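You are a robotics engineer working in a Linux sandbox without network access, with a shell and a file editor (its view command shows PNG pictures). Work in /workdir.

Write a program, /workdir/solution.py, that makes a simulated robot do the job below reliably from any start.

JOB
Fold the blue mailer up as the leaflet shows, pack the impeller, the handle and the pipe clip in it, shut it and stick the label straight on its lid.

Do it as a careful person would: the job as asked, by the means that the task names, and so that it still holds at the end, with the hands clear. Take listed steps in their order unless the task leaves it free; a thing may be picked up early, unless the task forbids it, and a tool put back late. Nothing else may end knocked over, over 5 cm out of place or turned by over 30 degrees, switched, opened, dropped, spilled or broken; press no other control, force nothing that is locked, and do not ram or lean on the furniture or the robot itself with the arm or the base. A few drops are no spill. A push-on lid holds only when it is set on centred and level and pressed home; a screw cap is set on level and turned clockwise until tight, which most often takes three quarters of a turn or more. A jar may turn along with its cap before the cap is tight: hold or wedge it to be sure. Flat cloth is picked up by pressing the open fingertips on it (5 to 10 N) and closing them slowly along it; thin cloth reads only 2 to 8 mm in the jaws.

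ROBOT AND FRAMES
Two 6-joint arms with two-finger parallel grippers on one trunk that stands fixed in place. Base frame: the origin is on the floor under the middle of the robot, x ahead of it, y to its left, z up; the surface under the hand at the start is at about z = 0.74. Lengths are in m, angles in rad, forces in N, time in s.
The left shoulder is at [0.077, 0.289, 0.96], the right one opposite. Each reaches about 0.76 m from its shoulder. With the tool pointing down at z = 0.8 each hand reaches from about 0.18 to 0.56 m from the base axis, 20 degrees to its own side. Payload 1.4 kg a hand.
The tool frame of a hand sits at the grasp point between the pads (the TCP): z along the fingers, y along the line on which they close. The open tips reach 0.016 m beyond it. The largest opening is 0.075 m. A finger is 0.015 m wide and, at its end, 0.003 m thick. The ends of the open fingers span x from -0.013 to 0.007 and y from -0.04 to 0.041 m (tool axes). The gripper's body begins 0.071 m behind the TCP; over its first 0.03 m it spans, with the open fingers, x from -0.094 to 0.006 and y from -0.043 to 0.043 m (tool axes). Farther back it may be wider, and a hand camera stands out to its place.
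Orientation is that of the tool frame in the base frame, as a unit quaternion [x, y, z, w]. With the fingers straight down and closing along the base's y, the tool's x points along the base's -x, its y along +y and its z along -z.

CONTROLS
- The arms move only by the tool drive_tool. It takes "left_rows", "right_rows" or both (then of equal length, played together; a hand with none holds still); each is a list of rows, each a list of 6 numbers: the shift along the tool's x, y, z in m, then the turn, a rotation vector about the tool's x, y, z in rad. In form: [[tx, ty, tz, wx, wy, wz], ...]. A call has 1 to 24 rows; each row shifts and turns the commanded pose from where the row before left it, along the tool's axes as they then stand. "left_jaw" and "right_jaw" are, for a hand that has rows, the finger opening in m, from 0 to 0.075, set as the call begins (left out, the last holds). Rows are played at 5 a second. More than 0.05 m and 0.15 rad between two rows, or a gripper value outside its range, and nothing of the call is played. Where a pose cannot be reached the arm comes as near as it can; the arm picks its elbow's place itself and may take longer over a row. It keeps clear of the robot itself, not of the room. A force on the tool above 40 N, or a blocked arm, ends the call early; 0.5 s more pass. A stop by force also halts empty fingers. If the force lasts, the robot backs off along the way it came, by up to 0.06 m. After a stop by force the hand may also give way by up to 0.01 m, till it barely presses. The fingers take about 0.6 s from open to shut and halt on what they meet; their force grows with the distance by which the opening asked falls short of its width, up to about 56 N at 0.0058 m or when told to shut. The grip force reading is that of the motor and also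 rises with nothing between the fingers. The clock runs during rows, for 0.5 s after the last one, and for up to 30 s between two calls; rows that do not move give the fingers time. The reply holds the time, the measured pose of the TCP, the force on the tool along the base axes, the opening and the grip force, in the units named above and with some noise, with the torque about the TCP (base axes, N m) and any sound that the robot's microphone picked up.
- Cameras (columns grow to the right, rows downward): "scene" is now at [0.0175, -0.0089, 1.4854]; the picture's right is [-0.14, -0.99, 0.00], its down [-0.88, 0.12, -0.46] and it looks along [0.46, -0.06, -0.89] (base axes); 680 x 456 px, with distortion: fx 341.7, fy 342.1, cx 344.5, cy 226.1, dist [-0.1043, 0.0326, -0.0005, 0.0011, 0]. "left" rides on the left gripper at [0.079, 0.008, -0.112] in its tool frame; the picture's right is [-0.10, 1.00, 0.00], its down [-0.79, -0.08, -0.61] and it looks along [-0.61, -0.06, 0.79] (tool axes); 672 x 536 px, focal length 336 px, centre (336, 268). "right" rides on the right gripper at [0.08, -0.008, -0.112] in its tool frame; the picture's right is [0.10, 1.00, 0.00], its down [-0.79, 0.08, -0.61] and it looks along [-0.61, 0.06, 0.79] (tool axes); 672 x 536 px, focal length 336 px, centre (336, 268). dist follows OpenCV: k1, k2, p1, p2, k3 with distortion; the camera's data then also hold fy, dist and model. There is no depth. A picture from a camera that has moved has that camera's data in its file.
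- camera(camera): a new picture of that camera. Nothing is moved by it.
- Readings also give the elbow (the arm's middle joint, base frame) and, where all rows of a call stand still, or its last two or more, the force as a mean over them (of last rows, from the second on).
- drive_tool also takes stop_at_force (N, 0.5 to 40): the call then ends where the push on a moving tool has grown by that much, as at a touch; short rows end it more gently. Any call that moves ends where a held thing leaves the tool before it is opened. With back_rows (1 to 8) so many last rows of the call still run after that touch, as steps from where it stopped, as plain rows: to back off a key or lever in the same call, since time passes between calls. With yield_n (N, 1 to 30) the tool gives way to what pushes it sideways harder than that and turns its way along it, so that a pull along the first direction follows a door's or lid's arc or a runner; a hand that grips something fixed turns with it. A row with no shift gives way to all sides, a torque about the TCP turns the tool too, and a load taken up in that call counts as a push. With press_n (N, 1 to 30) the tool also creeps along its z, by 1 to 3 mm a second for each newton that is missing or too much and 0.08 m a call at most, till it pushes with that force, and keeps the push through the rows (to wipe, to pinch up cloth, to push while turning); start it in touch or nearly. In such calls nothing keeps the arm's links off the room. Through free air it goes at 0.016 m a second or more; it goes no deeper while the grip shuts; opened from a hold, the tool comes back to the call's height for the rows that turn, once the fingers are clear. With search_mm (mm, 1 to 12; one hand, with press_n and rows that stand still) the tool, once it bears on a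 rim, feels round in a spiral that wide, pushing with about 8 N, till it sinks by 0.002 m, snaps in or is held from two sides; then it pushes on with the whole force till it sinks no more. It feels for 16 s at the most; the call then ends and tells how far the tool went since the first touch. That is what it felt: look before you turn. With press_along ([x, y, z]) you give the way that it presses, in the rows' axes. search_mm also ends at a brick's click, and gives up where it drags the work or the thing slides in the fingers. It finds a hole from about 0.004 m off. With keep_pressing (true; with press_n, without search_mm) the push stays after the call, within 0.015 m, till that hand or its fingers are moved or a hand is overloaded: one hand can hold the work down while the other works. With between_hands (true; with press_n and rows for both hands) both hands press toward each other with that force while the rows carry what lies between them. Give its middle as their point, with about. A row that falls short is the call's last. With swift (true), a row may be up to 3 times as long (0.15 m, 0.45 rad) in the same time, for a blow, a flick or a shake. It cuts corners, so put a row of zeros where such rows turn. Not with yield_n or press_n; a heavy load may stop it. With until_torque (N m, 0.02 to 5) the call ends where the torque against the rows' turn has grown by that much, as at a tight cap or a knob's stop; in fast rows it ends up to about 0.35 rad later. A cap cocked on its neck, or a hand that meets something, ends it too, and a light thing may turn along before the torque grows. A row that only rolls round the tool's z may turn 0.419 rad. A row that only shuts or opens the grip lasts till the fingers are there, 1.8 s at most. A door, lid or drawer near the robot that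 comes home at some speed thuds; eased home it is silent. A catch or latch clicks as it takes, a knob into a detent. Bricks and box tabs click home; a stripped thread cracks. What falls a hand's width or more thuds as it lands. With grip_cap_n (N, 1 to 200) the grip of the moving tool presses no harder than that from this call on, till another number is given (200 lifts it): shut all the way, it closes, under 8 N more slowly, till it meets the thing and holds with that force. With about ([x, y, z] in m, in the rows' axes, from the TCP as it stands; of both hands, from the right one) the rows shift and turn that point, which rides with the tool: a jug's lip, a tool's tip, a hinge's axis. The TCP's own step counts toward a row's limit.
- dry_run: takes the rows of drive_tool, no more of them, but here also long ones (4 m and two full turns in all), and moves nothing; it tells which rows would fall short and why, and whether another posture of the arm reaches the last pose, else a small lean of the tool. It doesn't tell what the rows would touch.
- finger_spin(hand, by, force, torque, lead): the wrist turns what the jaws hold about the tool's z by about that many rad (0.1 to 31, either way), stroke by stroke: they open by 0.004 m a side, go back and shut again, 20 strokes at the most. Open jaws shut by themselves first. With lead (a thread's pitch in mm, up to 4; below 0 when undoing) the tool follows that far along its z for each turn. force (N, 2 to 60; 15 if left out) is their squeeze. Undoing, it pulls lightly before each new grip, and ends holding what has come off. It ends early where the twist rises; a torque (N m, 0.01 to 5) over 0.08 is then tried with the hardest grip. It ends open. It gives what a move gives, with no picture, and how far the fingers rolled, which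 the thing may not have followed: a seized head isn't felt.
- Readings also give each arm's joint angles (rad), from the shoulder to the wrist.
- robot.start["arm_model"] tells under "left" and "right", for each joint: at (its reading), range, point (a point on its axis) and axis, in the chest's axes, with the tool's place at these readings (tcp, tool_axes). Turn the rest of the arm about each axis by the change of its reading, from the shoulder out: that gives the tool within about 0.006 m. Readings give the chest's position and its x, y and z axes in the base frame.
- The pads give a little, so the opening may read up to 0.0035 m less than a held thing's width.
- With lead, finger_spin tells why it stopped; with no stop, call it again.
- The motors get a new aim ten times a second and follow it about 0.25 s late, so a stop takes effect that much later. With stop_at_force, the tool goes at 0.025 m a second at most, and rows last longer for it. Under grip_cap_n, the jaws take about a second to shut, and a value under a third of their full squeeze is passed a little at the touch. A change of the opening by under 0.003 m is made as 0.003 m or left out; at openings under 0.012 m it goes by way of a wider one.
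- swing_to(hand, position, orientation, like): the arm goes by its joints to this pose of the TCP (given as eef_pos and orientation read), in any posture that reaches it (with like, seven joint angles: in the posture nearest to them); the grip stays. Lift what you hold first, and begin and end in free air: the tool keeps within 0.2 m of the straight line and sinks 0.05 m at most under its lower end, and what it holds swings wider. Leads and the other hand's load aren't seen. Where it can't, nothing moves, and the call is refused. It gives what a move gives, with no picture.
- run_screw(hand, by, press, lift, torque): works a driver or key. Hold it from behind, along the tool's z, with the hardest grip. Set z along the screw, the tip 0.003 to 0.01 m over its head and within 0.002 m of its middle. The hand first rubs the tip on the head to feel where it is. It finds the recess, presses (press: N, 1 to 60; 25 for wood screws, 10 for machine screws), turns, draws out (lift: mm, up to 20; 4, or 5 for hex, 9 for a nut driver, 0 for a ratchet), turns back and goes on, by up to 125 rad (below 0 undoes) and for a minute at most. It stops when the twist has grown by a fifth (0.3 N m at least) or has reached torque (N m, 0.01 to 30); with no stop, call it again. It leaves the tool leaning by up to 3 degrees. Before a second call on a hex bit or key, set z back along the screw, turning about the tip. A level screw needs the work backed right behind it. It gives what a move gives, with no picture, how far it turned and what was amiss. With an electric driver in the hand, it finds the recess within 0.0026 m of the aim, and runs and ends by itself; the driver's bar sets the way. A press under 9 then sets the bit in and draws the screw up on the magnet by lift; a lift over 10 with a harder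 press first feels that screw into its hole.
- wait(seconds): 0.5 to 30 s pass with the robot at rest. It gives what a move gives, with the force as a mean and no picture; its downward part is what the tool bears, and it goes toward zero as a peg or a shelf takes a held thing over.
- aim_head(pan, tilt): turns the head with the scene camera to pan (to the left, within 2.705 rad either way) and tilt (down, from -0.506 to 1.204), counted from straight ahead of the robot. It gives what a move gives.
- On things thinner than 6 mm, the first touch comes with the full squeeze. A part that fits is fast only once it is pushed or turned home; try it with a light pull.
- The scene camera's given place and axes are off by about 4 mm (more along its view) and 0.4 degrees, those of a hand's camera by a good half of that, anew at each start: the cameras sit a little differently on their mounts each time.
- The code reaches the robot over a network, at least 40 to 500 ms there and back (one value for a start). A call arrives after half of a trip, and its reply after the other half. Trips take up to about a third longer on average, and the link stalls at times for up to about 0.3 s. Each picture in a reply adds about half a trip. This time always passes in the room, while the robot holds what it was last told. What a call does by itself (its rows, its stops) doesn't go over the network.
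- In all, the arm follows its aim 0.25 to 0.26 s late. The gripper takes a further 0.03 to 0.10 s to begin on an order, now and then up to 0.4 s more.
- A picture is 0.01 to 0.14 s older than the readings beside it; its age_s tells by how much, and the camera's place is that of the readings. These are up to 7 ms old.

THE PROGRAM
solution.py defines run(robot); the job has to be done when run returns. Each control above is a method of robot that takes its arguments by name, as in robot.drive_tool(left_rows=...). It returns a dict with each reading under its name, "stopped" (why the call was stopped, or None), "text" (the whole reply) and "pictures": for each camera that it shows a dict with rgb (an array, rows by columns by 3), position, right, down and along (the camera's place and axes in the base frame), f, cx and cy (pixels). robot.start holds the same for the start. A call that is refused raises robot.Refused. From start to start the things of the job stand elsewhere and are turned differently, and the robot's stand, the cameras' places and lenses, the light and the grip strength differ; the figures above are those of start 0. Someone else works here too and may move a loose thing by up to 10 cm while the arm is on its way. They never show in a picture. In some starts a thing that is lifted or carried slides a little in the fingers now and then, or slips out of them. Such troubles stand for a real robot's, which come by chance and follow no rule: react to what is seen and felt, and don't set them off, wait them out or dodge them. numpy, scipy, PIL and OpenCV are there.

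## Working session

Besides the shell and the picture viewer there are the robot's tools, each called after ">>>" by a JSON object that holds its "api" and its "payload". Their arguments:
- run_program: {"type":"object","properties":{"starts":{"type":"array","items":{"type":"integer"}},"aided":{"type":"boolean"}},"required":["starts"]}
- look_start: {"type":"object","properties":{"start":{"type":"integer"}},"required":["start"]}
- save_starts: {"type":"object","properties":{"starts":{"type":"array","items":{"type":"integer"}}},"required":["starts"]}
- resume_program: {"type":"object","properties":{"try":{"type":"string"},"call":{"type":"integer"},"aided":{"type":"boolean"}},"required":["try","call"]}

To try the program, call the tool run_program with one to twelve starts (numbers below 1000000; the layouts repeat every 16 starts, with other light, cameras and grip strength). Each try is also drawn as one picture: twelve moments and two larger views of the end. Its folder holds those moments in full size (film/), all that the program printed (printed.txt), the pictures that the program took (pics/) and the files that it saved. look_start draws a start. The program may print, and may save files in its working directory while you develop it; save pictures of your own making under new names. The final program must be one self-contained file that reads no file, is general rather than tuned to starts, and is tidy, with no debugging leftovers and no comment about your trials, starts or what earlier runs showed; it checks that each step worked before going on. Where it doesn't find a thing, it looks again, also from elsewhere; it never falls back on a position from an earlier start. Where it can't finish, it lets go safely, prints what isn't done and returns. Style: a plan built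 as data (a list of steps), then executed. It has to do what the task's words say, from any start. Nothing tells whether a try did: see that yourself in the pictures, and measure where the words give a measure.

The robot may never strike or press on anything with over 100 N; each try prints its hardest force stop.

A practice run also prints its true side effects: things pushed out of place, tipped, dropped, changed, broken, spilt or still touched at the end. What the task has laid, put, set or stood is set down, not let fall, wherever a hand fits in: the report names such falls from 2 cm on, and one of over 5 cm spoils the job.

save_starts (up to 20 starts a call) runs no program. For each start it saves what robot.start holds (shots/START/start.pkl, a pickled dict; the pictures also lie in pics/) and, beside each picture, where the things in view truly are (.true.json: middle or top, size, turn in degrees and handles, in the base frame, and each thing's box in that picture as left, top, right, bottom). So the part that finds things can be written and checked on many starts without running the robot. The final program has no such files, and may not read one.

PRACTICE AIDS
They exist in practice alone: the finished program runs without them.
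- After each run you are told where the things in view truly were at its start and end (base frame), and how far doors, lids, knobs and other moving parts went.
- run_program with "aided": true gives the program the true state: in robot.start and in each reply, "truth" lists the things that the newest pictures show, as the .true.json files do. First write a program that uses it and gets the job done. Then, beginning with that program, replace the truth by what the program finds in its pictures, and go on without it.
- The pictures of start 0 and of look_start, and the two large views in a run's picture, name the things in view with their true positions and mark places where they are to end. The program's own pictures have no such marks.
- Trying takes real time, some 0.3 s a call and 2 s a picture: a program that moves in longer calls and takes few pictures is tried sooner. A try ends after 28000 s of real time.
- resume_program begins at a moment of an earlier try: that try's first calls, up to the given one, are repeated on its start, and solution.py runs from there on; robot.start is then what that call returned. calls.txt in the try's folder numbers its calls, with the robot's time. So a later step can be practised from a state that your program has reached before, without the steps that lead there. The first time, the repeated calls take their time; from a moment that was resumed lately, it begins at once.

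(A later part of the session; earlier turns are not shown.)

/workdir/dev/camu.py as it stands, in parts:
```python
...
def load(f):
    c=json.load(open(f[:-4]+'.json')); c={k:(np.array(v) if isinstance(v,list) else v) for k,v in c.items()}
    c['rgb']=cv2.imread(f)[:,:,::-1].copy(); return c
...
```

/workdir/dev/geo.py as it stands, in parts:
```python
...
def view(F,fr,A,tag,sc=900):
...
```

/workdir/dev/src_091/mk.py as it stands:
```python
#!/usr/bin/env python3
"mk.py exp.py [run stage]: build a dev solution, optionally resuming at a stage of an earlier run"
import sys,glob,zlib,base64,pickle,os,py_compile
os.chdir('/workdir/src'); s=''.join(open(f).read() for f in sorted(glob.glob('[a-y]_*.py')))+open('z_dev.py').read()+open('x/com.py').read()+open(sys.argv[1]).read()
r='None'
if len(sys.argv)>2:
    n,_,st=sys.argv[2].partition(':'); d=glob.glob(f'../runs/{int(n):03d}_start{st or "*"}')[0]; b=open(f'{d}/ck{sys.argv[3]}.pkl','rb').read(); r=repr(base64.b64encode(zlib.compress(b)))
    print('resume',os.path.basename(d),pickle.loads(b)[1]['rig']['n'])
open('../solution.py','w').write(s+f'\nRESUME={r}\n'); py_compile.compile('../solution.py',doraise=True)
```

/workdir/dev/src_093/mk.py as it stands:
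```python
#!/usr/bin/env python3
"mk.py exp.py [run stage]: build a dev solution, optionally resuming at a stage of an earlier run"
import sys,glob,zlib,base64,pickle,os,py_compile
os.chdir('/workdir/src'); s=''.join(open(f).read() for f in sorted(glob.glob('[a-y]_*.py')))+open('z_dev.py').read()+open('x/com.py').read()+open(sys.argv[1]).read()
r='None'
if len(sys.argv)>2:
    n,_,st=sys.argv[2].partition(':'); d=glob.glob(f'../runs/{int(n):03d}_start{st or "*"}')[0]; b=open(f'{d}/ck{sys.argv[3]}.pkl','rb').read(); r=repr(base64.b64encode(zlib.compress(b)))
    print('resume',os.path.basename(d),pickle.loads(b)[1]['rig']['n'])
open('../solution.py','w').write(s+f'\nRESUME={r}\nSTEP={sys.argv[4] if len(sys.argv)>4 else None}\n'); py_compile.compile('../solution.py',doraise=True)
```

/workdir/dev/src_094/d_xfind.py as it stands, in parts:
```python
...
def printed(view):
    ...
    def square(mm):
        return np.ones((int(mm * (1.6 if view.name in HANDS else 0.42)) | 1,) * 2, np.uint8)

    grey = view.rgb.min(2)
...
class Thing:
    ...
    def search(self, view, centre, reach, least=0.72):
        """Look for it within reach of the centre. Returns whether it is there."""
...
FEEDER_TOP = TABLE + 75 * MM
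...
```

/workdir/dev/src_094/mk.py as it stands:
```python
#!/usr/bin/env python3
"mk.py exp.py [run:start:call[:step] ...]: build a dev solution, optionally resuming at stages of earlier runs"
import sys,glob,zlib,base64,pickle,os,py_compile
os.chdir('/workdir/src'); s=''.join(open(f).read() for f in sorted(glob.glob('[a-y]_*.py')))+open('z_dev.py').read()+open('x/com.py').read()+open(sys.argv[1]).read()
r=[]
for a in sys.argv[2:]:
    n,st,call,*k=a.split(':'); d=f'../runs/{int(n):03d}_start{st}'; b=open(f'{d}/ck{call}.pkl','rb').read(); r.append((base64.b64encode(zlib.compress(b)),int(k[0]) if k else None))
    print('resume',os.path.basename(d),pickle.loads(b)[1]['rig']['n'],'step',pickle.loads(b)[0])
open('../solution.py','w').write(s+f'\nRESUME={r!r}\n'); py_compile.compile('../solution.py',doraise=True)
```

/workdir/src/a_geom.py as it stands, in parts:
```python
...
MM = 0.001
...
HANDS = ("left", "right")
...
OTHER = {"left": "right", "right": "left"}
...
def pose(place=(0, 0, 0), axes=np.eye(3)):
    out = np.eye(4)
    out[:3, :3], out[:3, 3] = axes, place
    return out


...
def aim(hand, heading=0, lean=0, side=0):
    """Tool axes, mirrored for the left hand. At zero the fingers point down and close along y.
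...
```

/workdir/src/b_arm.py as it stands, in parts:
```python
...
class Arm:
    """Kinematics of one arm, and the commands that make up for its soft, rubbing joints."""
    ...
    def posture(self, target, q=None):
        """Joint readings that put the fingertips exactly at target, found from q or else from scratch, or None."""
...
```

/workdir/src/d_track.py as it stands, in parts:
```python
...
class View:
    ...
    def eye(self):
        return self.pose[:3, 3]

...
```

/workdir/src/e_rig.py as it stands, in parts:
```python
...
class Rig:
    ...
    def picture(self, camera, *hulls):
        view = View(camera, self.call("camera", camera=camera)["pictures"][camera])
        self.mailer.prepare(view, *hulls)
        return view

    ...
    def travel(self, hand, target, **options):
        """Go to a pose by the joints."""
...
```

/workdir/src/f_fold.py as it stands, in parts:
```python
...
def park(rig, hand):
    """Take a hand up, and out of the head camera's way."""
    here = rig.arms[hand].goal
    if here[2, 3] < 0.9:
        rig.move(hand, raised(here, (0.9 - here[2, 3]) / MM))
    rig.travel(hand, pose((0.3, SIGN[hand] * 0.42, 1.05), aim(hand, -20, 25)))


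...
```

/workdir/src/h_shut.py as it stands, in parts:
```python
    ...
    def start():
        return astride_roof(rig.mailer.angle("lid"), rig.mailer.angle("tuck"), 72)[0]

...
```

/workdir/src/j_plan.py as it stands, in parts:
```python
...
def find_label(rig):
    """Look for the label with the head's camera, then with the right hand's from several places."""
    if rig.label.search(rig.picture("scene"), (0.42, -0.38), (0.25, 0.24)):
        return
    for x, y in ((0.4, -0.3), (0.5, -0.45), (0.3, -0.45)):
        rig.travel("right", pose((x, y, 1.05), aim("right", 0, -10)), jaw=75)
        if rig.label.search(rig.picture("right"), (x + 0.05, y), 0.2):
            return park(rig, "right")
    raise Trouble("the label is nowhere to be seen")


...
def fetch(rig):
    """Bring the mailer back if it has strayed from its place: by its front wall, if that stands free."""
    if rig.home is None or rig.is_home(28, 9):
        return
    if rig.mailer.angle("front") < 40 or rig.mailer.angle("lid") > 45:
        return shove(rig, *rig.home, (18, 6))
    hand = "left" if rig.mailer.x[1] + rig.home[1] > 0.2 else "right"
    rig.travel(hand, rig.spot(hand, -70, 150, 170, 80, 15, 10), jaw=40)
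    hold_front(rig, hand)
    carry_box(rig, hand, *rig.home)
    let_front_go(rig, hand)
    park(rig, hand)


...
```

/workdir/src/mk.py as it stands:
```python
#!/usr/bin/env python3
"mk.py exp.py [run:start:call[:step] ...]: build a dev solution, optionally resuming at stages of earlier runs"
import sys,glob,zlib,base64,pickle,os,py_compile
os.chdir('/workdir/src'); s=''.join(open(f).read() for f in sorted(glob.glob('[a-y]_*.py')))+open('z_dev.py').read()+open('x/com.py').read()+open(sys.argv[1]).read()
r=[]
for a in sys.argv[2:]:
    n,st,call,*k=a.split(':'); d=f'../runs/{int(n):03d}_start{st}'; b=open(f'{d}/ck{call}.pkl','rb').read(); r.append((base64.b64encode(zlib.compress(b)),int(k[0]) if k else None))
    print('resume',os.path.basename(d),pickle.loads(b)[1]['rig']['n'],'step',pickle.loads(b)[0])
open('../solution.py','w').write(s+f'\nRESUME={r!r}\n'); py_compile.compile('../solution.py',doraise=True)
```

```bash
cd /workdir/src; cat > /tmp/e2.py <<'E'
import sys; sys.path.insert(0,'/tmp'); from ed import sub
sub('j_plan.py','''    hand = "left" if rig.mailer.x[1] + rig.home[1] > 0.2 else "right"
''','''    hand = "left" if rig.mailer.x[1] + rig.home[1] > 0.2 else "right"
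    park(rig, OTHER[hand])
''')
sub('d_xfind.py','''        return np.ones((int(mm * (1.6 if view.name in HANDS else 0.42)) | 1,) * 2, np.uint8)
''','''        return np.ones((int(mm * MM * view.focus[0] * -view.pose[2, 2] / (view.eye[2] - FEEDER_TOP)) | 1,) * 2, np.uint8)
''')
sub('j_plan.py','''    for x, y in ((0.4, -0.3), (0.5, -0.45), (0.3, -0.45)):
        rig.travel("right", pose((x, y, 1.05), aim("right", 0, -10)), jaw=75)
        if rig.label.search(rig.picture("right"), (x + 0.05, y), 0.2):
''','''    for x, y in ((0.36, -0.42), (0.36, -0.28), (0.26, -0.36)):
        rig.travel("right", pose((x, y, 0.98), aim("right", 0, 0)), jaw=75)
        if rig.label.search(rig.picture("right"), (x + 0.1, y), (0.2, 0.16)):
''')
E
python3 /tmp/e2.py; echo 'DEV=upto("clear_away")' > x/look.py; ./mk.py x/look.py; cat > /tmp/t1.py <<'E'
import sys,pickle,numpy as np
sys.path.insert(0,'/workdir'); import solution as S
for s in (0,8,11):
  st=pickle.load(open(f'/workdir/shots/{s}/start.pkl','rb')); a=S.Arm('right',st); b=S.Arm('left',st)
  sys.stdout.write(str([[a.posture(S.pose((x,y,z),S.aim('right',0,l))) is not None for x,y in((0.36, -0.42), (0.36, -0.28), (0.26, -0.36))] for z,l in((0.98,0),(1.0,0),(1.02,5))])+'\n')
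  sys.stdout.write(str([b.posture(S.pose((x,y,1.02),S.aim('left',60,0))) is not None for x,y in((0.4, 0.3), (0.3, 0.1), (0.5, 0.1), (0.5, 0.45), (0.3, 0.45))])+'\n')
E
python3 /tmp/t1.py
```

```text
[[True, True, True], [False, False, True], [False, False, True]]
[False, False, False, False, False]
[[True, True, True], [False, False, True], [False, False, True]]
[False, False, False, False, False]
[[True, True, True], [False, False, True], [False, False, True]]
[False, False, False, False, False]
```

```bash
cd /workdir/src; ls -la; wc -l *.py; cat mk.py; cat /tmp/ed.py
```

```text
total 188
drwxr-xr-x 3 agent agent  4096 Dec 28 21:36 .
drwxr-xr-x 9 agent agent  4096 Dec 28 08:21 ..
-rw-r--r-- 1 agent agent  2444 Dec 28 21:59 a_geom.py
-rw-r--r-- 1 agent agent  8855 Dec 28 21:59 b_arm.py
-rw-r--r-- 1 agent agent  4486 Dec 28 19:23 c_model.py
-rw-r--r-- 1 agent agent 19330 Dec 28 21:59 d_track.py
-rw-r--r-- 1 agent agent  9003 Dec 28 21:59 d_xfind.py
-rw-r--r-- 1 agent agent  9387 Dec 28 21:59 e_rig.py
-rw-r--r-- 1 agent agent 23684 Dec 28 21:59 f_fold.py
-rw-r--r-- 1 agent agent  9173 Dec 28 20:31 g_parts.py
-rw-r--r-- 1 agent agent 10096 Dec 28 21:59 g_shove.py
-rw-r--r-- 1 agent agent  6444 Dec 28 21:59 h_shut.py
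-rw-r--r-- 1 agent agent  8508 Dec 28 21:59 i_label.py
-rw-r--r-- 1 agent agent  7102 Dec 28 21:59 j_plan.py
-rwxr-xr-x 1 agent agent   270 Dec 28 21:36 lg.sh
-rw-r--r-- 1 agent agent     0 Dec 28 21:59 log.txt
-rwxr-xr-x 1 agent agent   763 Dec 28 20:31 mk.py
-rw-r--r-- 1 agent agent  5611 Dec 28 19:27 mock.py
-rwxr-xr-x 1 agent agent  1379 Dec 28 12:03 rect.py
-rwxr-xr-x 1 agent agent  1288 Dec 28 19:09 sh.py
drwxr-xr-x 2 agent agent  4096 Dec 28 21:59 x
-rw-r--r-- 1 agent agent  7500 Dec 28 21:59 z_dev.py
    91 a_geom.py
   174 b_arm.py
    94 c_model.py
   388 d_track.py
   172 d_xfind.py
   187 e_rig.py
   517 f_fold.py
   204 g_parts.py
   186 g_shove.py
   153 h_shut.py
   166 i_label.py
   166 j_plan.py
     9 mk.py
    82 mock.py
    16 rect.py
    19 sh.py
   111 z_dev.py
  2735 total
#!/usr/bin/env python3
"mk.py exp.py [run:start:call[:step] ...]: build a dev solution, optionally resuming at stages of earlier runs"
import sys,glob,zlib,base64,pickle,os,py_compile
os.chdir('/workdir/src'); s=''.join(open(f).read() for f in sorted(glob.glob('[a-y]_*.py')))+open('z_dev.py').read()+open('x/com.py').read()+open(sys.argv[1]).read()
r=[]
for a in sys.argv[2:]:
    n,st,call,*k=a.split(':'); d=f'../runs/{int(n):03d}_start{st}'; b=open(f'{d}/ck{call}.pkl','rb').read(); r.append((base64.b64encode(zlib.compress(b)),int(k[0]) if k else None))
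    print('resume',os.path.basename(d),pickle.loads(b)[1]['rig']['n'],'step',pickle.loads(b)[0])
open('../solution.py','w').write(s+f'\nRESUME={r!r}\n'); py_compile.compile('../solution.py',doraise=True)
def sub(f,a,b,n=1):
    s=open('/workdir/src/'+f).read(); assert s.count(a)>=1,(f,a); assert n==0 or s.count(a)==1,('many',f,a); open('/workdir/src/'+f,'w').write(s.replace(a,b))
```

```bash
cd /workdir/src; cat g_parts.py
```

```text
# ---------------------------------------------------------------- the parts

class Handling:
    """How the left hand takes a part (mm, degrees, in the part's frame), and where it goes in the mailer."""

    def __init__(self, at, heading, width, lean, home, tilt, turns):
        self.width, self.lean, self.turns, self.jaw = width, lean, turns, min(75, width + 29)
        self.grips = [pose((0, at * MM, 0), about("z", heading + flip)) for flip in (0, 180)]
        self.round = len(turns) > 3
        self.home = pose(np.multiply(home[:3], MM), about("z", home[3]) @ about("x", tilt)) @ inverse(self.grips[0])


HANDLING = {
    "impeller": Handling(0, 0, 53, 24, (-14, -30, 8, 0), -12, range(0, 360, 30)),
    "handle": Handling(9.5, 0, 11, 20, (41, 0, 13, -90), 27, (0, 25, -25)),
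    "pipe clip": Handling(2.5, -90, 41, 24, (-13, 36, 7, 0), 10, (0, 18, -18)),
}
CLEAR_OF_FOLDING = 0.345
SHELF = [(x, y) for y in (0.41, 0.51) for x in (0.44, 0.34, 0.54)]


def on_table(part):
    return pose((*part.pose[:2, 3], TABLE), part.pose[:3, :3])


def outline_of(part, place):
    return carry(place, np.vstack([outline for outline, _ in part.shapes]))


def to_other_parts(rig, part, points):
    others = np.vstack([outline_of(other, on_table(other)) for other in rig.parts.values() if other is not part])
    return cdist(points[:, :2], others[:, :2]).min()


def is_packed(rig, part):
    return np.all(np.abs(carry(inverse(rig.mailer.frame), part.pose[:3, 3])[:2]) < (0.05, 0.075))


def seen_inside(rig, part):
    """Look down into the open box for a part."""
    for x, y in ((-18, 10), (-10, -25), (-18, 45)):
        rig.move("left", [rig.spot("left", x, y + out, 150, 90, 10, 0) for out in (150 * (rig.where("left")[1] > 150), 0)], jaw=75)
        if part.search(rig.picture("left"), rig.mailer.x[:2], 0.07, 0.45) and is_packed(rig, part):
            return True
    return False


def find_part(rig, part):
    """Look for a part with the head's camera, then with the left hand's from several places."""
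    if part.search(rig.picture("scene"), (0.42, 0.15), (0.27, 0.42)):
        return
    if rig.mailer.angle("left outer") > 80 and seen_inside(rig, part):
        return
    for least, (x, y) in product((0.72, 0.55), ((0.4, 0.3), (0.3, 0.1), (0.5, 0.1), (0.5, 0.45), (0.3, 0.45))):
        rig.travel("left", pose((x, y, 1.02), aim("left", 60, 0)), jaw=75)
        if part.search(rig.picture("left"), (x, y), 0.16, least):
            return
    raise Trouble(f"the {part.name} is nowhere to be seen")


def carried(start, end, rise):
    """The way of the fingertips with a part between two places. The hand turns by the front."""
    first, last = (np.arctan2(-m[1, 0], -m[0, 0]) for m in (start, end))
    middle = pose((start + end)[:3, 3] / 2, turn(UP * (last - first) / 2) @ start[:3, :3])
    return [raised(place, rise) for place in (start, middle, end)]


def plan_carry(rig, part, places, leans):
    """The grip on a part, and one of the places for it, that leave the arm most room; or None."""
    how, options = HANDLING[part.name], []

    def room(place, jaw):
        return rig.room("left", [raised(place, 100), place], jaw,
                        lambda points, k: rig.mailer.distance(points) + 0.012 + (k == 0))[-1]

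    for grip, lean in product(how.grips, leans):
        grip = grip @ pose(axes=aim("left", 0, lean))
        fingers = np.outer((1, -1), (0, how.jaw / 2 + 3, 0)) * MM
        for yaw in how.turns:
            start = on_table(part) @ pivot(grip[:3, 3], UP * yaw * DEG) @ grip
            tips = carry(start, fingers)
            spare = min(room(start, how.jaw), to_other_parts(rig, part, tips) - 0.003, rig.mailer.distance(tips).min() + 0.003, 0.015)
            cost = 2e-4 * abs(lean - leans[0]) + 0.002 * start[0, 0] + (0 if how.round else 6e-4 * abs(yaw))
            if spare > 0:
                options.append((spare - cost, len(options), start, grip))
    for *_, start, grip in sorted(options, reverse=True):
        for place in places:
            if room(place @ grip, how.width + 9) > 0:
                return start, place @ grip
    return None


def pick_up(rig, part, plan):
    """Grip the part where it lies now. Returns the fingertips' pose at its new place, or None if it can't go there."""
    how, arm = HANDLING[part.name], rig.arms["left"]
    for _ in range(4):
        chosen, before = plan(), on_table(part)
        if chosen is None:
            return None
        start, end = chosen
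        rig.travel("left", raised(start, 100), jaw=how.jaw, settle=1)
        view = rig.picture("left")
        if not (part.search(view, before[:2, 3], 0.03, 0.65) or part.search(view, before[:2, 3], 0.14)):
            part.pose = None
            raise Trouble(f"the {part.name} isn't where it was")
        if how.round:
            part.pose[:3, :3] = before[:3, :3]
        rig.show(f"  seen {part.score:.2f} {(part.pose-before)[:2,3]*1e3} {off_by(on_table(part), before)[1]:.0f} {rig.part(part)}")
        if np.all(np.less(off_by(on_table(part), before), (20, 15))):
            break
    start, part.pose = on_table(part) @ inverse(before) @ start, None
    rig.move("left", raised(start, 24), step=15, settle=1)
    rig.move("left", [raised(start, 5), start], step=5, force=[(0, 0, 0), -UP], settle=1)
    rig.move("left", start, jaw=0, grip_cap_n=22, force=-UP, rest=9)
    rig.call("camera", camera="left"); rig.show(f"  gripped {(arm.tip-start)[:3,3]*1e3} j{arm.jaw*1e3:.1f}/{arm.squeeze:.0f} {rig.part(part)}")
    if not -6 < arm.jaw / MM - how.width < 15:
        raise Trouble(f"the fingers have missed the {part.name}")
    rig.taken_from = start
    return end


def set_down(rig, end):
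    arm = rig.arms["left"]
    rig.move("left", raised(end, 12), step=10, settle=2, loaded=True)
    rig.move("left", [raised(end, 3), raised(end, -1)], step=3, force=[(0, 0, 0), -3 * UP], loaded=True)
    rig.call("camera", camera="left"); rig.show(f"  down {(arm.tip-end)[:3,3]*1e3} j{arm.jaw*1e3:.1f}/{arm.squeeze:.0f} {rig.part(rig.last)}")
    rig.taken_from = None
    rig.move("left", end, jaw=min(75, arm.jaw / MM + 9), grip_cap_n=200, rest=4)


def shelve(rig, name):
    """Set a part down aside, turned the way that suits packing."""
    part, how = rig.parts[name], HANDLING[name]
    places = []
    for (x, y), facing in product(SHELF, (30, 100)):
        grip = pose((x, y, TABLE), about("z", facing))
        place = grip @ inverse(how.grips[0])
        if to_other_parts(rig, part, outline_of(part, place)) > 0.03:
            if rig.room("left", [raised(grip @ pose(axes=aim("left", 0, how.lean)), up) for up in (100, 0)], how.jaw)[-1] > 0.008:
                places.append(place)
    end = pick_up(rig, part, lambda: plan_carry(rig, part, places, (15, 0, 30, -15)))
    if end is None:
        raise Trouble(f"the left hand can't reach the {name}")
    way = carried(rig.arms["left"].goal, end, 32)
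    rig.move("left", way[0], step=8, loaded=True)
    rig.move("left", way[1:], step=22, swing=7, loaded=True)
    set_down(rig, end)
    rig.move("left", raised(end, 100), step=15)
    if not part.search(rig.picture("left"), end[:2, 3], 0.05, 0.6):
        raise Trouble(f"the {name} isn't where it was set down")
    rig.show(f"  shelved {part.score:.2f} {rig.part(part)}")


def clear_away(rig, name):
    part = rig.parts[name]
    if part.pose is None:
        find_part(rig, part)
    if outline_of(part, on_table(part))[:, 1].min() < CLEAR_OF_FOLDING:
        shelve(rig, name)


def pack(rig, name):
    """Set a part down on the mailer's floor."""
    part, how = rig.parts[name], HANDLING[name]

    def plan():
        return plan_carry(rig, part, [rig.mailer.frame @ how.home], [how.lean])

    if part.pose is None:
        find_part(rig, part)
    if is_packed(rig, part):
        return
    end = pick_up(rig, part, plan)
    if end is None:
        shelve(rig, name)
        end = pick_up(rig, part, plan)
    if end is None:
        raise Trouble(f"the left hand can't take the {name} into the mailer")
    local = inverse(rig.mailer.frame) @ end

    def place(up):
        inward = (local[:3, 3] - (-0.035, 0, 0)) * (1, 1, 0) * np.interp(up, [12, 80], [0, 0.5])
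        return raised(rig.mailer.frame @ pose(-inward) @ local, up)

    gate = beside(rig, "left", place(80), -15, 240 - local[1, 3] / MM, 0)
    way = carried(rig.arms["left"].goal, raised(gate, -45), 45)
    rig.move("left", way[0], step=10, loaded=True)
    rig.move("left", [*way[1:], place(80)], step=22, swing=7, settle=1, loaded=True)
    rig.look("left")
    rig.show(f"  over {rig.part(part)}", "left")
    rig.move("left", [place(76), place(38)], step=10, settle=1, loaded=True)
    rig.mailer.laden.add("base")
    set_down(rig, place(0))
    rig.move("left", [place(38), place(90)], step=12)
    rig.mailer.shaken(4, 2)
    view = rig.picture("left")
    rig.mailer.update(view)
    found = part.search(view, place(0)[:2, 3], 0.04, 0.45) or seen_inside(rig, part)
    rig.show(f"  packed {found} {part.score:.2f} {rig.part(part)}")
    rig.move("left", raised(gate, 20))
    if not (found and is_packed(rig, part)):
        raise Trouble(f"the {name} doesn't show in the box")
```

```bash
cd /workdir/src; cat j_plan.py; cat z_dev.py; cat x/com.py; cat x/all.py
```

```text
# ---------------------------------------------------------------- the plan

def find_mailer(rig):
    """Search the flat blank all over the table."""
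    for pan in (0, -0.25, 0.25):
        rig.call("aim_head", pan=pan, tilt=1.08)
        fit = rig.mailer.relocate(rig.picture("scene"), np.arange(0.22, 0.66, 0.06), np.arange(-0.32, 0.2, 0.06), range(0, 360, 30))
        if fit > 0.85 and rig.mailer.update(rig.picture("scene"))[1].sum() > 100:
            return
    raise Trouble("the mailer is nowhere to be seen")


def find_label(rig):
    """Look for the label with the head's camera, then with the right hand's from several places."""
    if rig.label.search(rig.picture("scene"), (0.42, -0.38), (0.25, 0.24)):
        return
    for x, y in ((0.36, -0.42), (0.36, -0.28), (0.26, -0.36)):
        rig.travel("right", pose((x, y, 0.98), aim("right", 0, 0)), jaw=75)
        if rig.label.search(rig.picture("right"), (x + 0.1, y), (0.2, 0.16)):
            return park(rig, "right")
    raise Trouble("the label is nowhere to be seen")


def look_round(rig):
    for hand in HANDS:
        park(rig, hand)
    find_mailer(rig)
    find_label(rig)
    for part in rig.parts.values():
        find_part(rig, part)
    rig.show(f"found {rig.label.score:.2f} {[round(float(p.score),2) for p in rig.parts.values()]}")


def step_back(rig):
    for hand in HANDS:
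        park(rig, hand)
    rig.look("scene")
    rig.show("back")


def left_of_feeder(rig, least, gap):
    """The nearest y, from least on, that is a gap left of the feeder."""
    corners = np.c_[oblong(OVERHANG, OVERHANG + 120, 60), np.zeros(4)] * MM
    return max(least, carry(rig.label.pose, corners)[:, 1].max() + gap)


def lay_out(rig):
    """Square the flat blank to the robot, near enough for both hands."""
    if rig.mailer.angle("back") < 12:
        shove(rig, 0.325, left_of_feeder(rig, 0.02, 0.26), 0)


def move_on(rig):
    """Make room in front of the blank."""
    if rig.mailer.angle("front") < 40:
        shove(rig, 0.42, left_of_feeder(rig, 0.075, 0.26), 0, (14, 4))


def fetch(rig):
    """Bring the mailer back if it has strayed from its place: by its front wall, if that stands free."""
    if rig.home is None or rig.is_home(28, 9):
        return
    if rig.mailer.angle("front") < 40 or rig.mailer.angle("lid") > 45:
        return shove(rig, *rig.home, (18, 6))
    hand = "left" if rig.mailer.x[1] + rig.home[1] > 0.2 else "right"
    park(rig, OTHER[hand])
    rig.travel(hand, rig.spot(hand, -70, 150, 170, 80, 15, 10), jaw=40)
    hold_front(rig, hand)
    carry_box(rig, hand, *rig.home)
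    let_front_go(rig, hand)
    park(rig, hand)


def make_way(rig):
    """Make room for the right hand between the blank and the feeder."""
    carry_box(rig, "left", 0.41, min(0.23, left_of_feeder(rig, 0.2, 0.385)))


PLAN = [
    ("finding the things", [(look_round,)]),
    *[(f"putting the {name} aside", [(clear_away, name)]) for name in HANDLING],
    ("raising the back wall", [
        (step_back,), (lay_out,), (prise_wing, "left"), (lift_back, "left"), (raise_back, "left")]),
    ("flattening the lid's wing", [(flatten_wing, "left")]),
    ("folding the left side wall", [
        (step_back,), (move_on,), (raise_front, "right"), (hold_front, "right"), (right_back, "left"),
        (fold_ear, "left", "back"), (fold_ear, "left", "front"), (right_back, "left"),
        (curl_wall, "left", 137, 18), (wipe_wall, "left"), (lock_wall, "left")]),
    ("folding the right side wall", [
        (hold_wall, "left"), (let_front_go, "right"), (make_way,),
        (fold_ear, "right", "back"), (fold_ear, "right", "front"),
        (curl_wall, "right", 90, 15), (wipe_wall, "right"), (lock_wall, "right")]),
    ("setting the box ready", [
        (let_wall_go, "right"), (park, "right"), (hold_wall, "left"), (carry_box, "left", 0.425, 0.06),
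        (let_wall_go, "left"), (step_back,)]),
    *[(f"packing the {name}", [(pack, name)]) for name in HANDLING],
    ("folding the tuck flap and the right wing", [
        (fetch,), (grip_wall, "left"), (fold_tuck, "right"), (fold_wing, "right"), (let_wall_go, "left")]),
    ("folding the left wing", [
        (grip_wall, "right"), (fold_wing, "left"), (park, "left"), (carry_box, "right", *SHUTTING_PLACE), (let_wall_go, "right")]),
    ("shutting the lid", [(park, "right"), (shut_lid, "left")]),
    ("laying the label on the lid", [(take_label,), (lay_label,)]),
    ("pressing the label down", [(press_label,)]),
]
TRIES = 4


# ---------------------------------------------------------------- carrying it out

def withdraw(rig, hand):
    """Put back the part that a hand holds, open it and draw it out the way its fingers point."""
    arm = rig.arms[hand]
    if hand == "left" and rig.taken_from is not None and arm.jaw > 5 * MM:
        height = max(90, (arm.tip[2, 3] - TABLE) / MM)
        rig.move(hand, [pose((*place[:2, 3], TABLE + height * MM), place[:3, :3]) for place in (arm.tip, rig.taken_from)])
        set_down(rig, rig.taken_from)
    if arm.tip[2, 3] < 1.0 and not (hand == "right" and rig.pinch):
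        rig.move(hand, arm.tip, jaw=np.clip(arm.jaw / MM + 10, 25, 75), grip_cap_n=200, rest=4)
        rig.move(hand, arm.goal @ pose((0, 0, -0.07)), step=10)
        rig.move(hand, pose((*arm.goal[:2, 3], max(0.97, arm.goal[2, 3])), arm.goal[:3, :3]))


def stand_clear(rig):
    """Let go safely and take both hands out of the way, the one that holds the mailer last."""
    hands = sorted(HANDS, key=lambda hand: hand == rig.mailer.holder)
    rig.mailer.ride(None)
    for action, hand in product((withdraw, park), hands):
        with suppress(Trouble):
            action(rig, hand)
    rig.taken_from = None


def take_stock(rig):
    """See afresh where the mailer is and how its panels stand."""
    mailer = rig.mailer
    for name in CREASES:
        if name not in mailer.settled:
            mailer.expect(name, settles(mailer.angle(name)) if mailer.angle(name) > 100 else mailer.angle(name), 6)
    rig.find_again(0.06, 15)
    for hand in rig.free_hands if mailer.angle("back") > 12 else ():
        with suppress(Trouble):
            rig.travel(hand, rig.spot(hand, -20, 170, 215, 80, 5, -15), jaw=75)
            rig.look(hand)
            park(rig, hand)
    rig.show("stock "+" ".join(f"{short(n)}{mailer.angle(n):.0f}/{rig.fresh.get(n,'?')}" for n in CREASES))


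def carry_out(rig, plan):
    """Do the stages in turn. After a trouble, let go, look and take the stage up again."""
    for done, (purpose, steps) in enumerate(plan):
        for attempt in range(TRIES):
            try:
                if attempt and done:
                    take_stock(rig)
                    fetch(rig)
                for step, *arguments in steps:
                    step(rig, *arguments)
                break
            except Trouble as trouble:
                print(f"Trouble in {purpose}: {trouble}.")
                stand_clear(rig)
        else:
            return print("Not done: " + "; ".join(purpose for purpose, _ in plan[done:]) + ".")
    print("The mailer is folded, packed, shut and labelled.")
# ---- dev harness
import pickle, traceback, zlib, base64, time
import builtins
LOG=open('log.txt','w')
def print(*a):
    builtins.print(*a,file=LOG,flush=True)
    if MOCK or str(a[0]).startswith(('EXC','END')): builtins.print(*a)
MOCK=False
np.set_printoptions(precision=1, suppress=True, linewidth=200)
TN={'front wall':'front','back wall':'back','lid':'lid','tuck flap':'tuck'}
for _s in HANDS: TN.update({f'{_s} outer wall':f'{_s} outer',f'{_s} wall top':f'{_s} top',f'{_s} inner wall':f'{_s} inner',f'{_s} front ear':f'{_s} front ear',f'{_s} back ear':f'{_s} back ear',f'{_s} lid wing':f'{_s} wing'})
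def short(n): return ''.join(w[0] for w in n.split()) if ' ' in n else n
class DevRig(Rig):
    seed=False; clicks=0
    def __init__(s,robot):
        super().__init__(robot); s.truth={}; s.n=0; s.t=0; s.fresh={}; s.note(robot.start)
    def note(s,r):
        s.t=r.get('t',s.t)
        if r.get('truth'): s.fresh={}
        for t in r.get('truth',[]):
            s.truth[t['name']]=t
            if t['name'][12:] in TN and 'now' in t: s.fresh[TN[t['name'][12:]]]=t['now']
        T={t['name']:t for t in r.get('truth',[])}
        if T and 'blue mailer' not in T and 'blue mailer lid' in T and abs(T['blue mailer lid'].get('now',0)-90)<5 and 'blue mailer front wall' in T:
            c,f=(np.array(T['blue mailer '+n]['centre']) for n in('lid','front wall')); s.truth['blue mailer']=dict(centre=c,yaw=round(np.arctan2(*(c-f)[1::-1])/DEG)-90,tilt=0)
        x=[l for l in r['text'].split('\n') if l and not l.startswith(('left_','right_','chest','head','t:','taken')) and 'joints allow' not in l and 'stops so far' not in l]
        if x or r['stopped']: print('  !!',s.n,str(x)[:170])
    def call(s,control,**a):
        r=super().call(control,**a); s.n+=1; s.note(r)
        if control=='camera': s.pic=r['pictures'][a['camera']]
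        return r
    def state(rig): return dict(arms={h:rig.arms[h].__dict__ for h in HANDS},mailer={n:v for n,v in rig.mailer.__dict__.items() if n!='arms'},things={t.name:t.pose for t in (*rig.parts.values(),rig.label)},pinch=getattr(rig,'pinch',None) and rig.pinch.__dict__,rig={n:v for n,v in rig.__dict__.items() if n not in('robot','pic','arms','mailer','parts','label','pinch')})
    def reseed(s,pos=False):
        m=s.truth['blue mailer']; k=s.mailer
        d=np.r_[m['centre'][:2],(m['yaw']+90)*DEG]-k.x[:3]
        if pos or np.abs(d[:2]).max()>0.012 or abs(d[2])>3*DEG: k.x[:3]+=d; k.shaken(4,1.5)
        for n,a in s.fresh.items(): k.expect(n,a,1.5)
    def picture(s,c,*h):
        if s.seed: s.reseed()
        v=super().picture(c,*h); s.view=None
        pickle.dump((c,s.pic,s.state(),s.fresh),open(f'look{s.n:03d}.pkl','wb'))
        return v
    def look(s,c,*h):
        n=s.n+1
        try: super().look(c,*h)
        finally:
            j,a,k,m=s.odd
            if j>0.012 or a<0.85 or k<0.6*m: print(f'  look{n} {c} {k}/{m} jump {j*1e3:.0f} agree {a:.2f}')
    def measure(s,name,likely,*a):
        r=super().measure(name,likely,*a); s.show(f"  measure {name} likely {likely:.0f} -> {'None' if r is None else '%.1f+-%.1f'%(r,s.mailer.doubt(name))} true {s.fresh.get(name,'?')}"); return r
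    def show(s,tag,*hs):
        o=f'{tag} #{s.n} '
        for h in hs: o+=f"{h[0]}:{s.where(h)} F{np.round(s.arms[h].force@s.mailer.frame[:3,:3]).astype(int)} j{s.arms[h].jaw*1000:.1f}/{getattr(s.arms[h],'squeeze',0):.0f} "
        m=s.truth.get('blue mailer')
        b=m and (round(m['centre'][0]*500),round(m['centre'][1]*500),m['yaw'],m['tilt'],*np.round(s.mailer.x[:2]*300))
        if m and b!=s.__dict__.get('lastbox'): s.lastbox=b; o+=f"box({m['centre'][0]*1000:.0f},{m['centre'][1]*1000:.0f},{m['yaw']+90:.0f}{',t%d'%m['tilt'] if m['tilt'] else ''}) "+f"e({s.mailer.x[0]*1e3-m['centre'][0]*1e3:.0f},{s.mailer.x[1]*1e3-m['centre'][1]*1e3:.0f},{s.mailer.x[2]/DEG-m['yaw']-90:.0f}) "
        said=s.__dict__.setdefault('said',{}); new={n:a for n,a in sorted(s.fresh.items()) if abs(a-said.get(n,0))>1.5}; said.update(new)
        o+=' '.join(f'{short(n)}={a:.0f}' for n,a in new.items())
        print(o)
def restore(st,robot=None):
    rig=DevRig.__new__(DevRig); rig.robot=robot
    rig.arms={h:Arm.__new__(Arm) for h in HANDS}; rig.mailer=Tracker.__new__(Tracker)
    for h in HANDS: rig.arms[h].__dict__.update(st['arms'][h]); rig.arms[h].limits[2,0]=STRAIGHT_ELBOW
    rig.taken_from=rig.pinch=None; rig.mailer.holder=None; rig.mailer.laden={'base'} if st['rig'].get('stage',0)>34 else set(); rig.mailer.settled=set(st['rig'].get('locked',()))|{n for n in CREASES if 'ear' in n and st['mailer']['x'][ANGLE[n]]>80*DEG}; rig.home=(*st['mailer']['x'][:2],st['mailer']['x'][2]/DEG); rig.mailer.__dict__.update(st['mailer'],arms=rig.arms); rig.parts,rig.label=make_parts(),make_label(); rig.__dict__.update(st['rig'])
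    for t in (*rig.parts.values(),rig.label): t.pose=st.get('things',{}).get(t.name)
    if st.get('pinch'): rig.pinch=Pinch.__new__(Pinch); rig.pinch.__dict__.update(st['pinch'])
    rig.mailer.seen_at={h:v if type(v) is tuple else (v,rig.arms[h].load) for h,v in rig.mailer.seen_at.items()}; return rig
class Stop(BaseException): pass
def stop(rig): raise Stop
def run(robot):
    global recover
    k0=0
    if RESUME:
        opts=[(*pickle.loads(zlib.decompress(base64.b64decode(b))),k) for b,k in RESUME]
        k0,st,k=min(opts,key=lambda o:abs(o[1]['rig']['t']-robot.start['t'])); rig=restore(st,robot); k0=k0 if k is None else k
    else: rig=DevRig(robot)
    if type(robot).__name__=='Mock': robot.attach(rig)
    skip=[k0]; rig.stage=k0
    def wrap(k,f):
        def step(rig,*a):
            if k<skip[0]: return
            skip[0]=0; rig.stage=k; rig.step=f.__name__
            print('==',k,f.__name__,*[x for x in a if len(str(x))<12],f'@{rig.n} t={rig.t:.0f}',*[f'{h[0]}-res {(m.sent-m.q-m.load)*1e3}' for h,m in rig.arms.items() if np.abs(m.sent-m.q-m.load).max()>0.042])
            pickle.dump((k,rig.state()),open(f'ck{rig.n}.pkl','wb'))
            try: f(rig,*a)
            except Trouble as e:
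                print('EXC',k,f'@{rig.n}',str(e)[:110],[f.name for f in traceback.extract_tb(e.__traceback__)][1:4]); raise
        return step
    count=iter(range(999)); plan=[(aim,[(wrap(next(count),f),*a) for f,*a in steps]) for aim,steps in DEV]
    try: carry_out(rig,plan)
    except Stop: pass
    except Exception as e: print('EXC',repr(e),[(f.name,f.lineno) for f in traceback.extract_tb(e.__traceback__)][1:])
    print('END',rig.stage,rig.n)
def upto(name,nth=0,extra=()):
    "PLAN cut before the nth step of that name"
    out=[]
    for aim,steps in PLAN:
        for i,(f,*a) in enumerate(steps):
            if f.__name__==name:
                if nth==0: return out+[(aim,steps[:i]+list(extra)+[(stop,)])]
                nth-=1
        out.append((aim,steps))
def _lab(s):
    t=s.truth['label']; m=s.truth['blue mailer']; p=carry(inverse(pose((*m['centre'][:2],TABLE),about('z',m['yaw']+90))),np.array(t['centre']))*1e3
    return f"L{p.round()} yaw{t['yaw']-m['yaw']:.0f} t{t['tilt']} z{t.get('foot_top_z')} f{s.truth.get('label feeder',{}).get('centre')}"
DevRig.lab=_lab
def _part(s,p):
    p=s.parts[p] if type(p) is str else p; s.last=p.name
    t=s.truth[p.name]; c=np.array(t['centre']); m=s.truth['blue mailer']; b=carry(inverse(pose((*m['centre'][:2],TABLE),about('z',m['yaw']+90))),c)*1e3
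    return f"T{(b if abs(b[1])<100 else c*1e3).round()} y{t['yaw']:.0f} t{t['tilt']} "+(f"e{(p.pose[:2,3]-c[:2])*1e3}" if p.pose is not None else '')
DevRig.part=_part
DEV=PLAN
```

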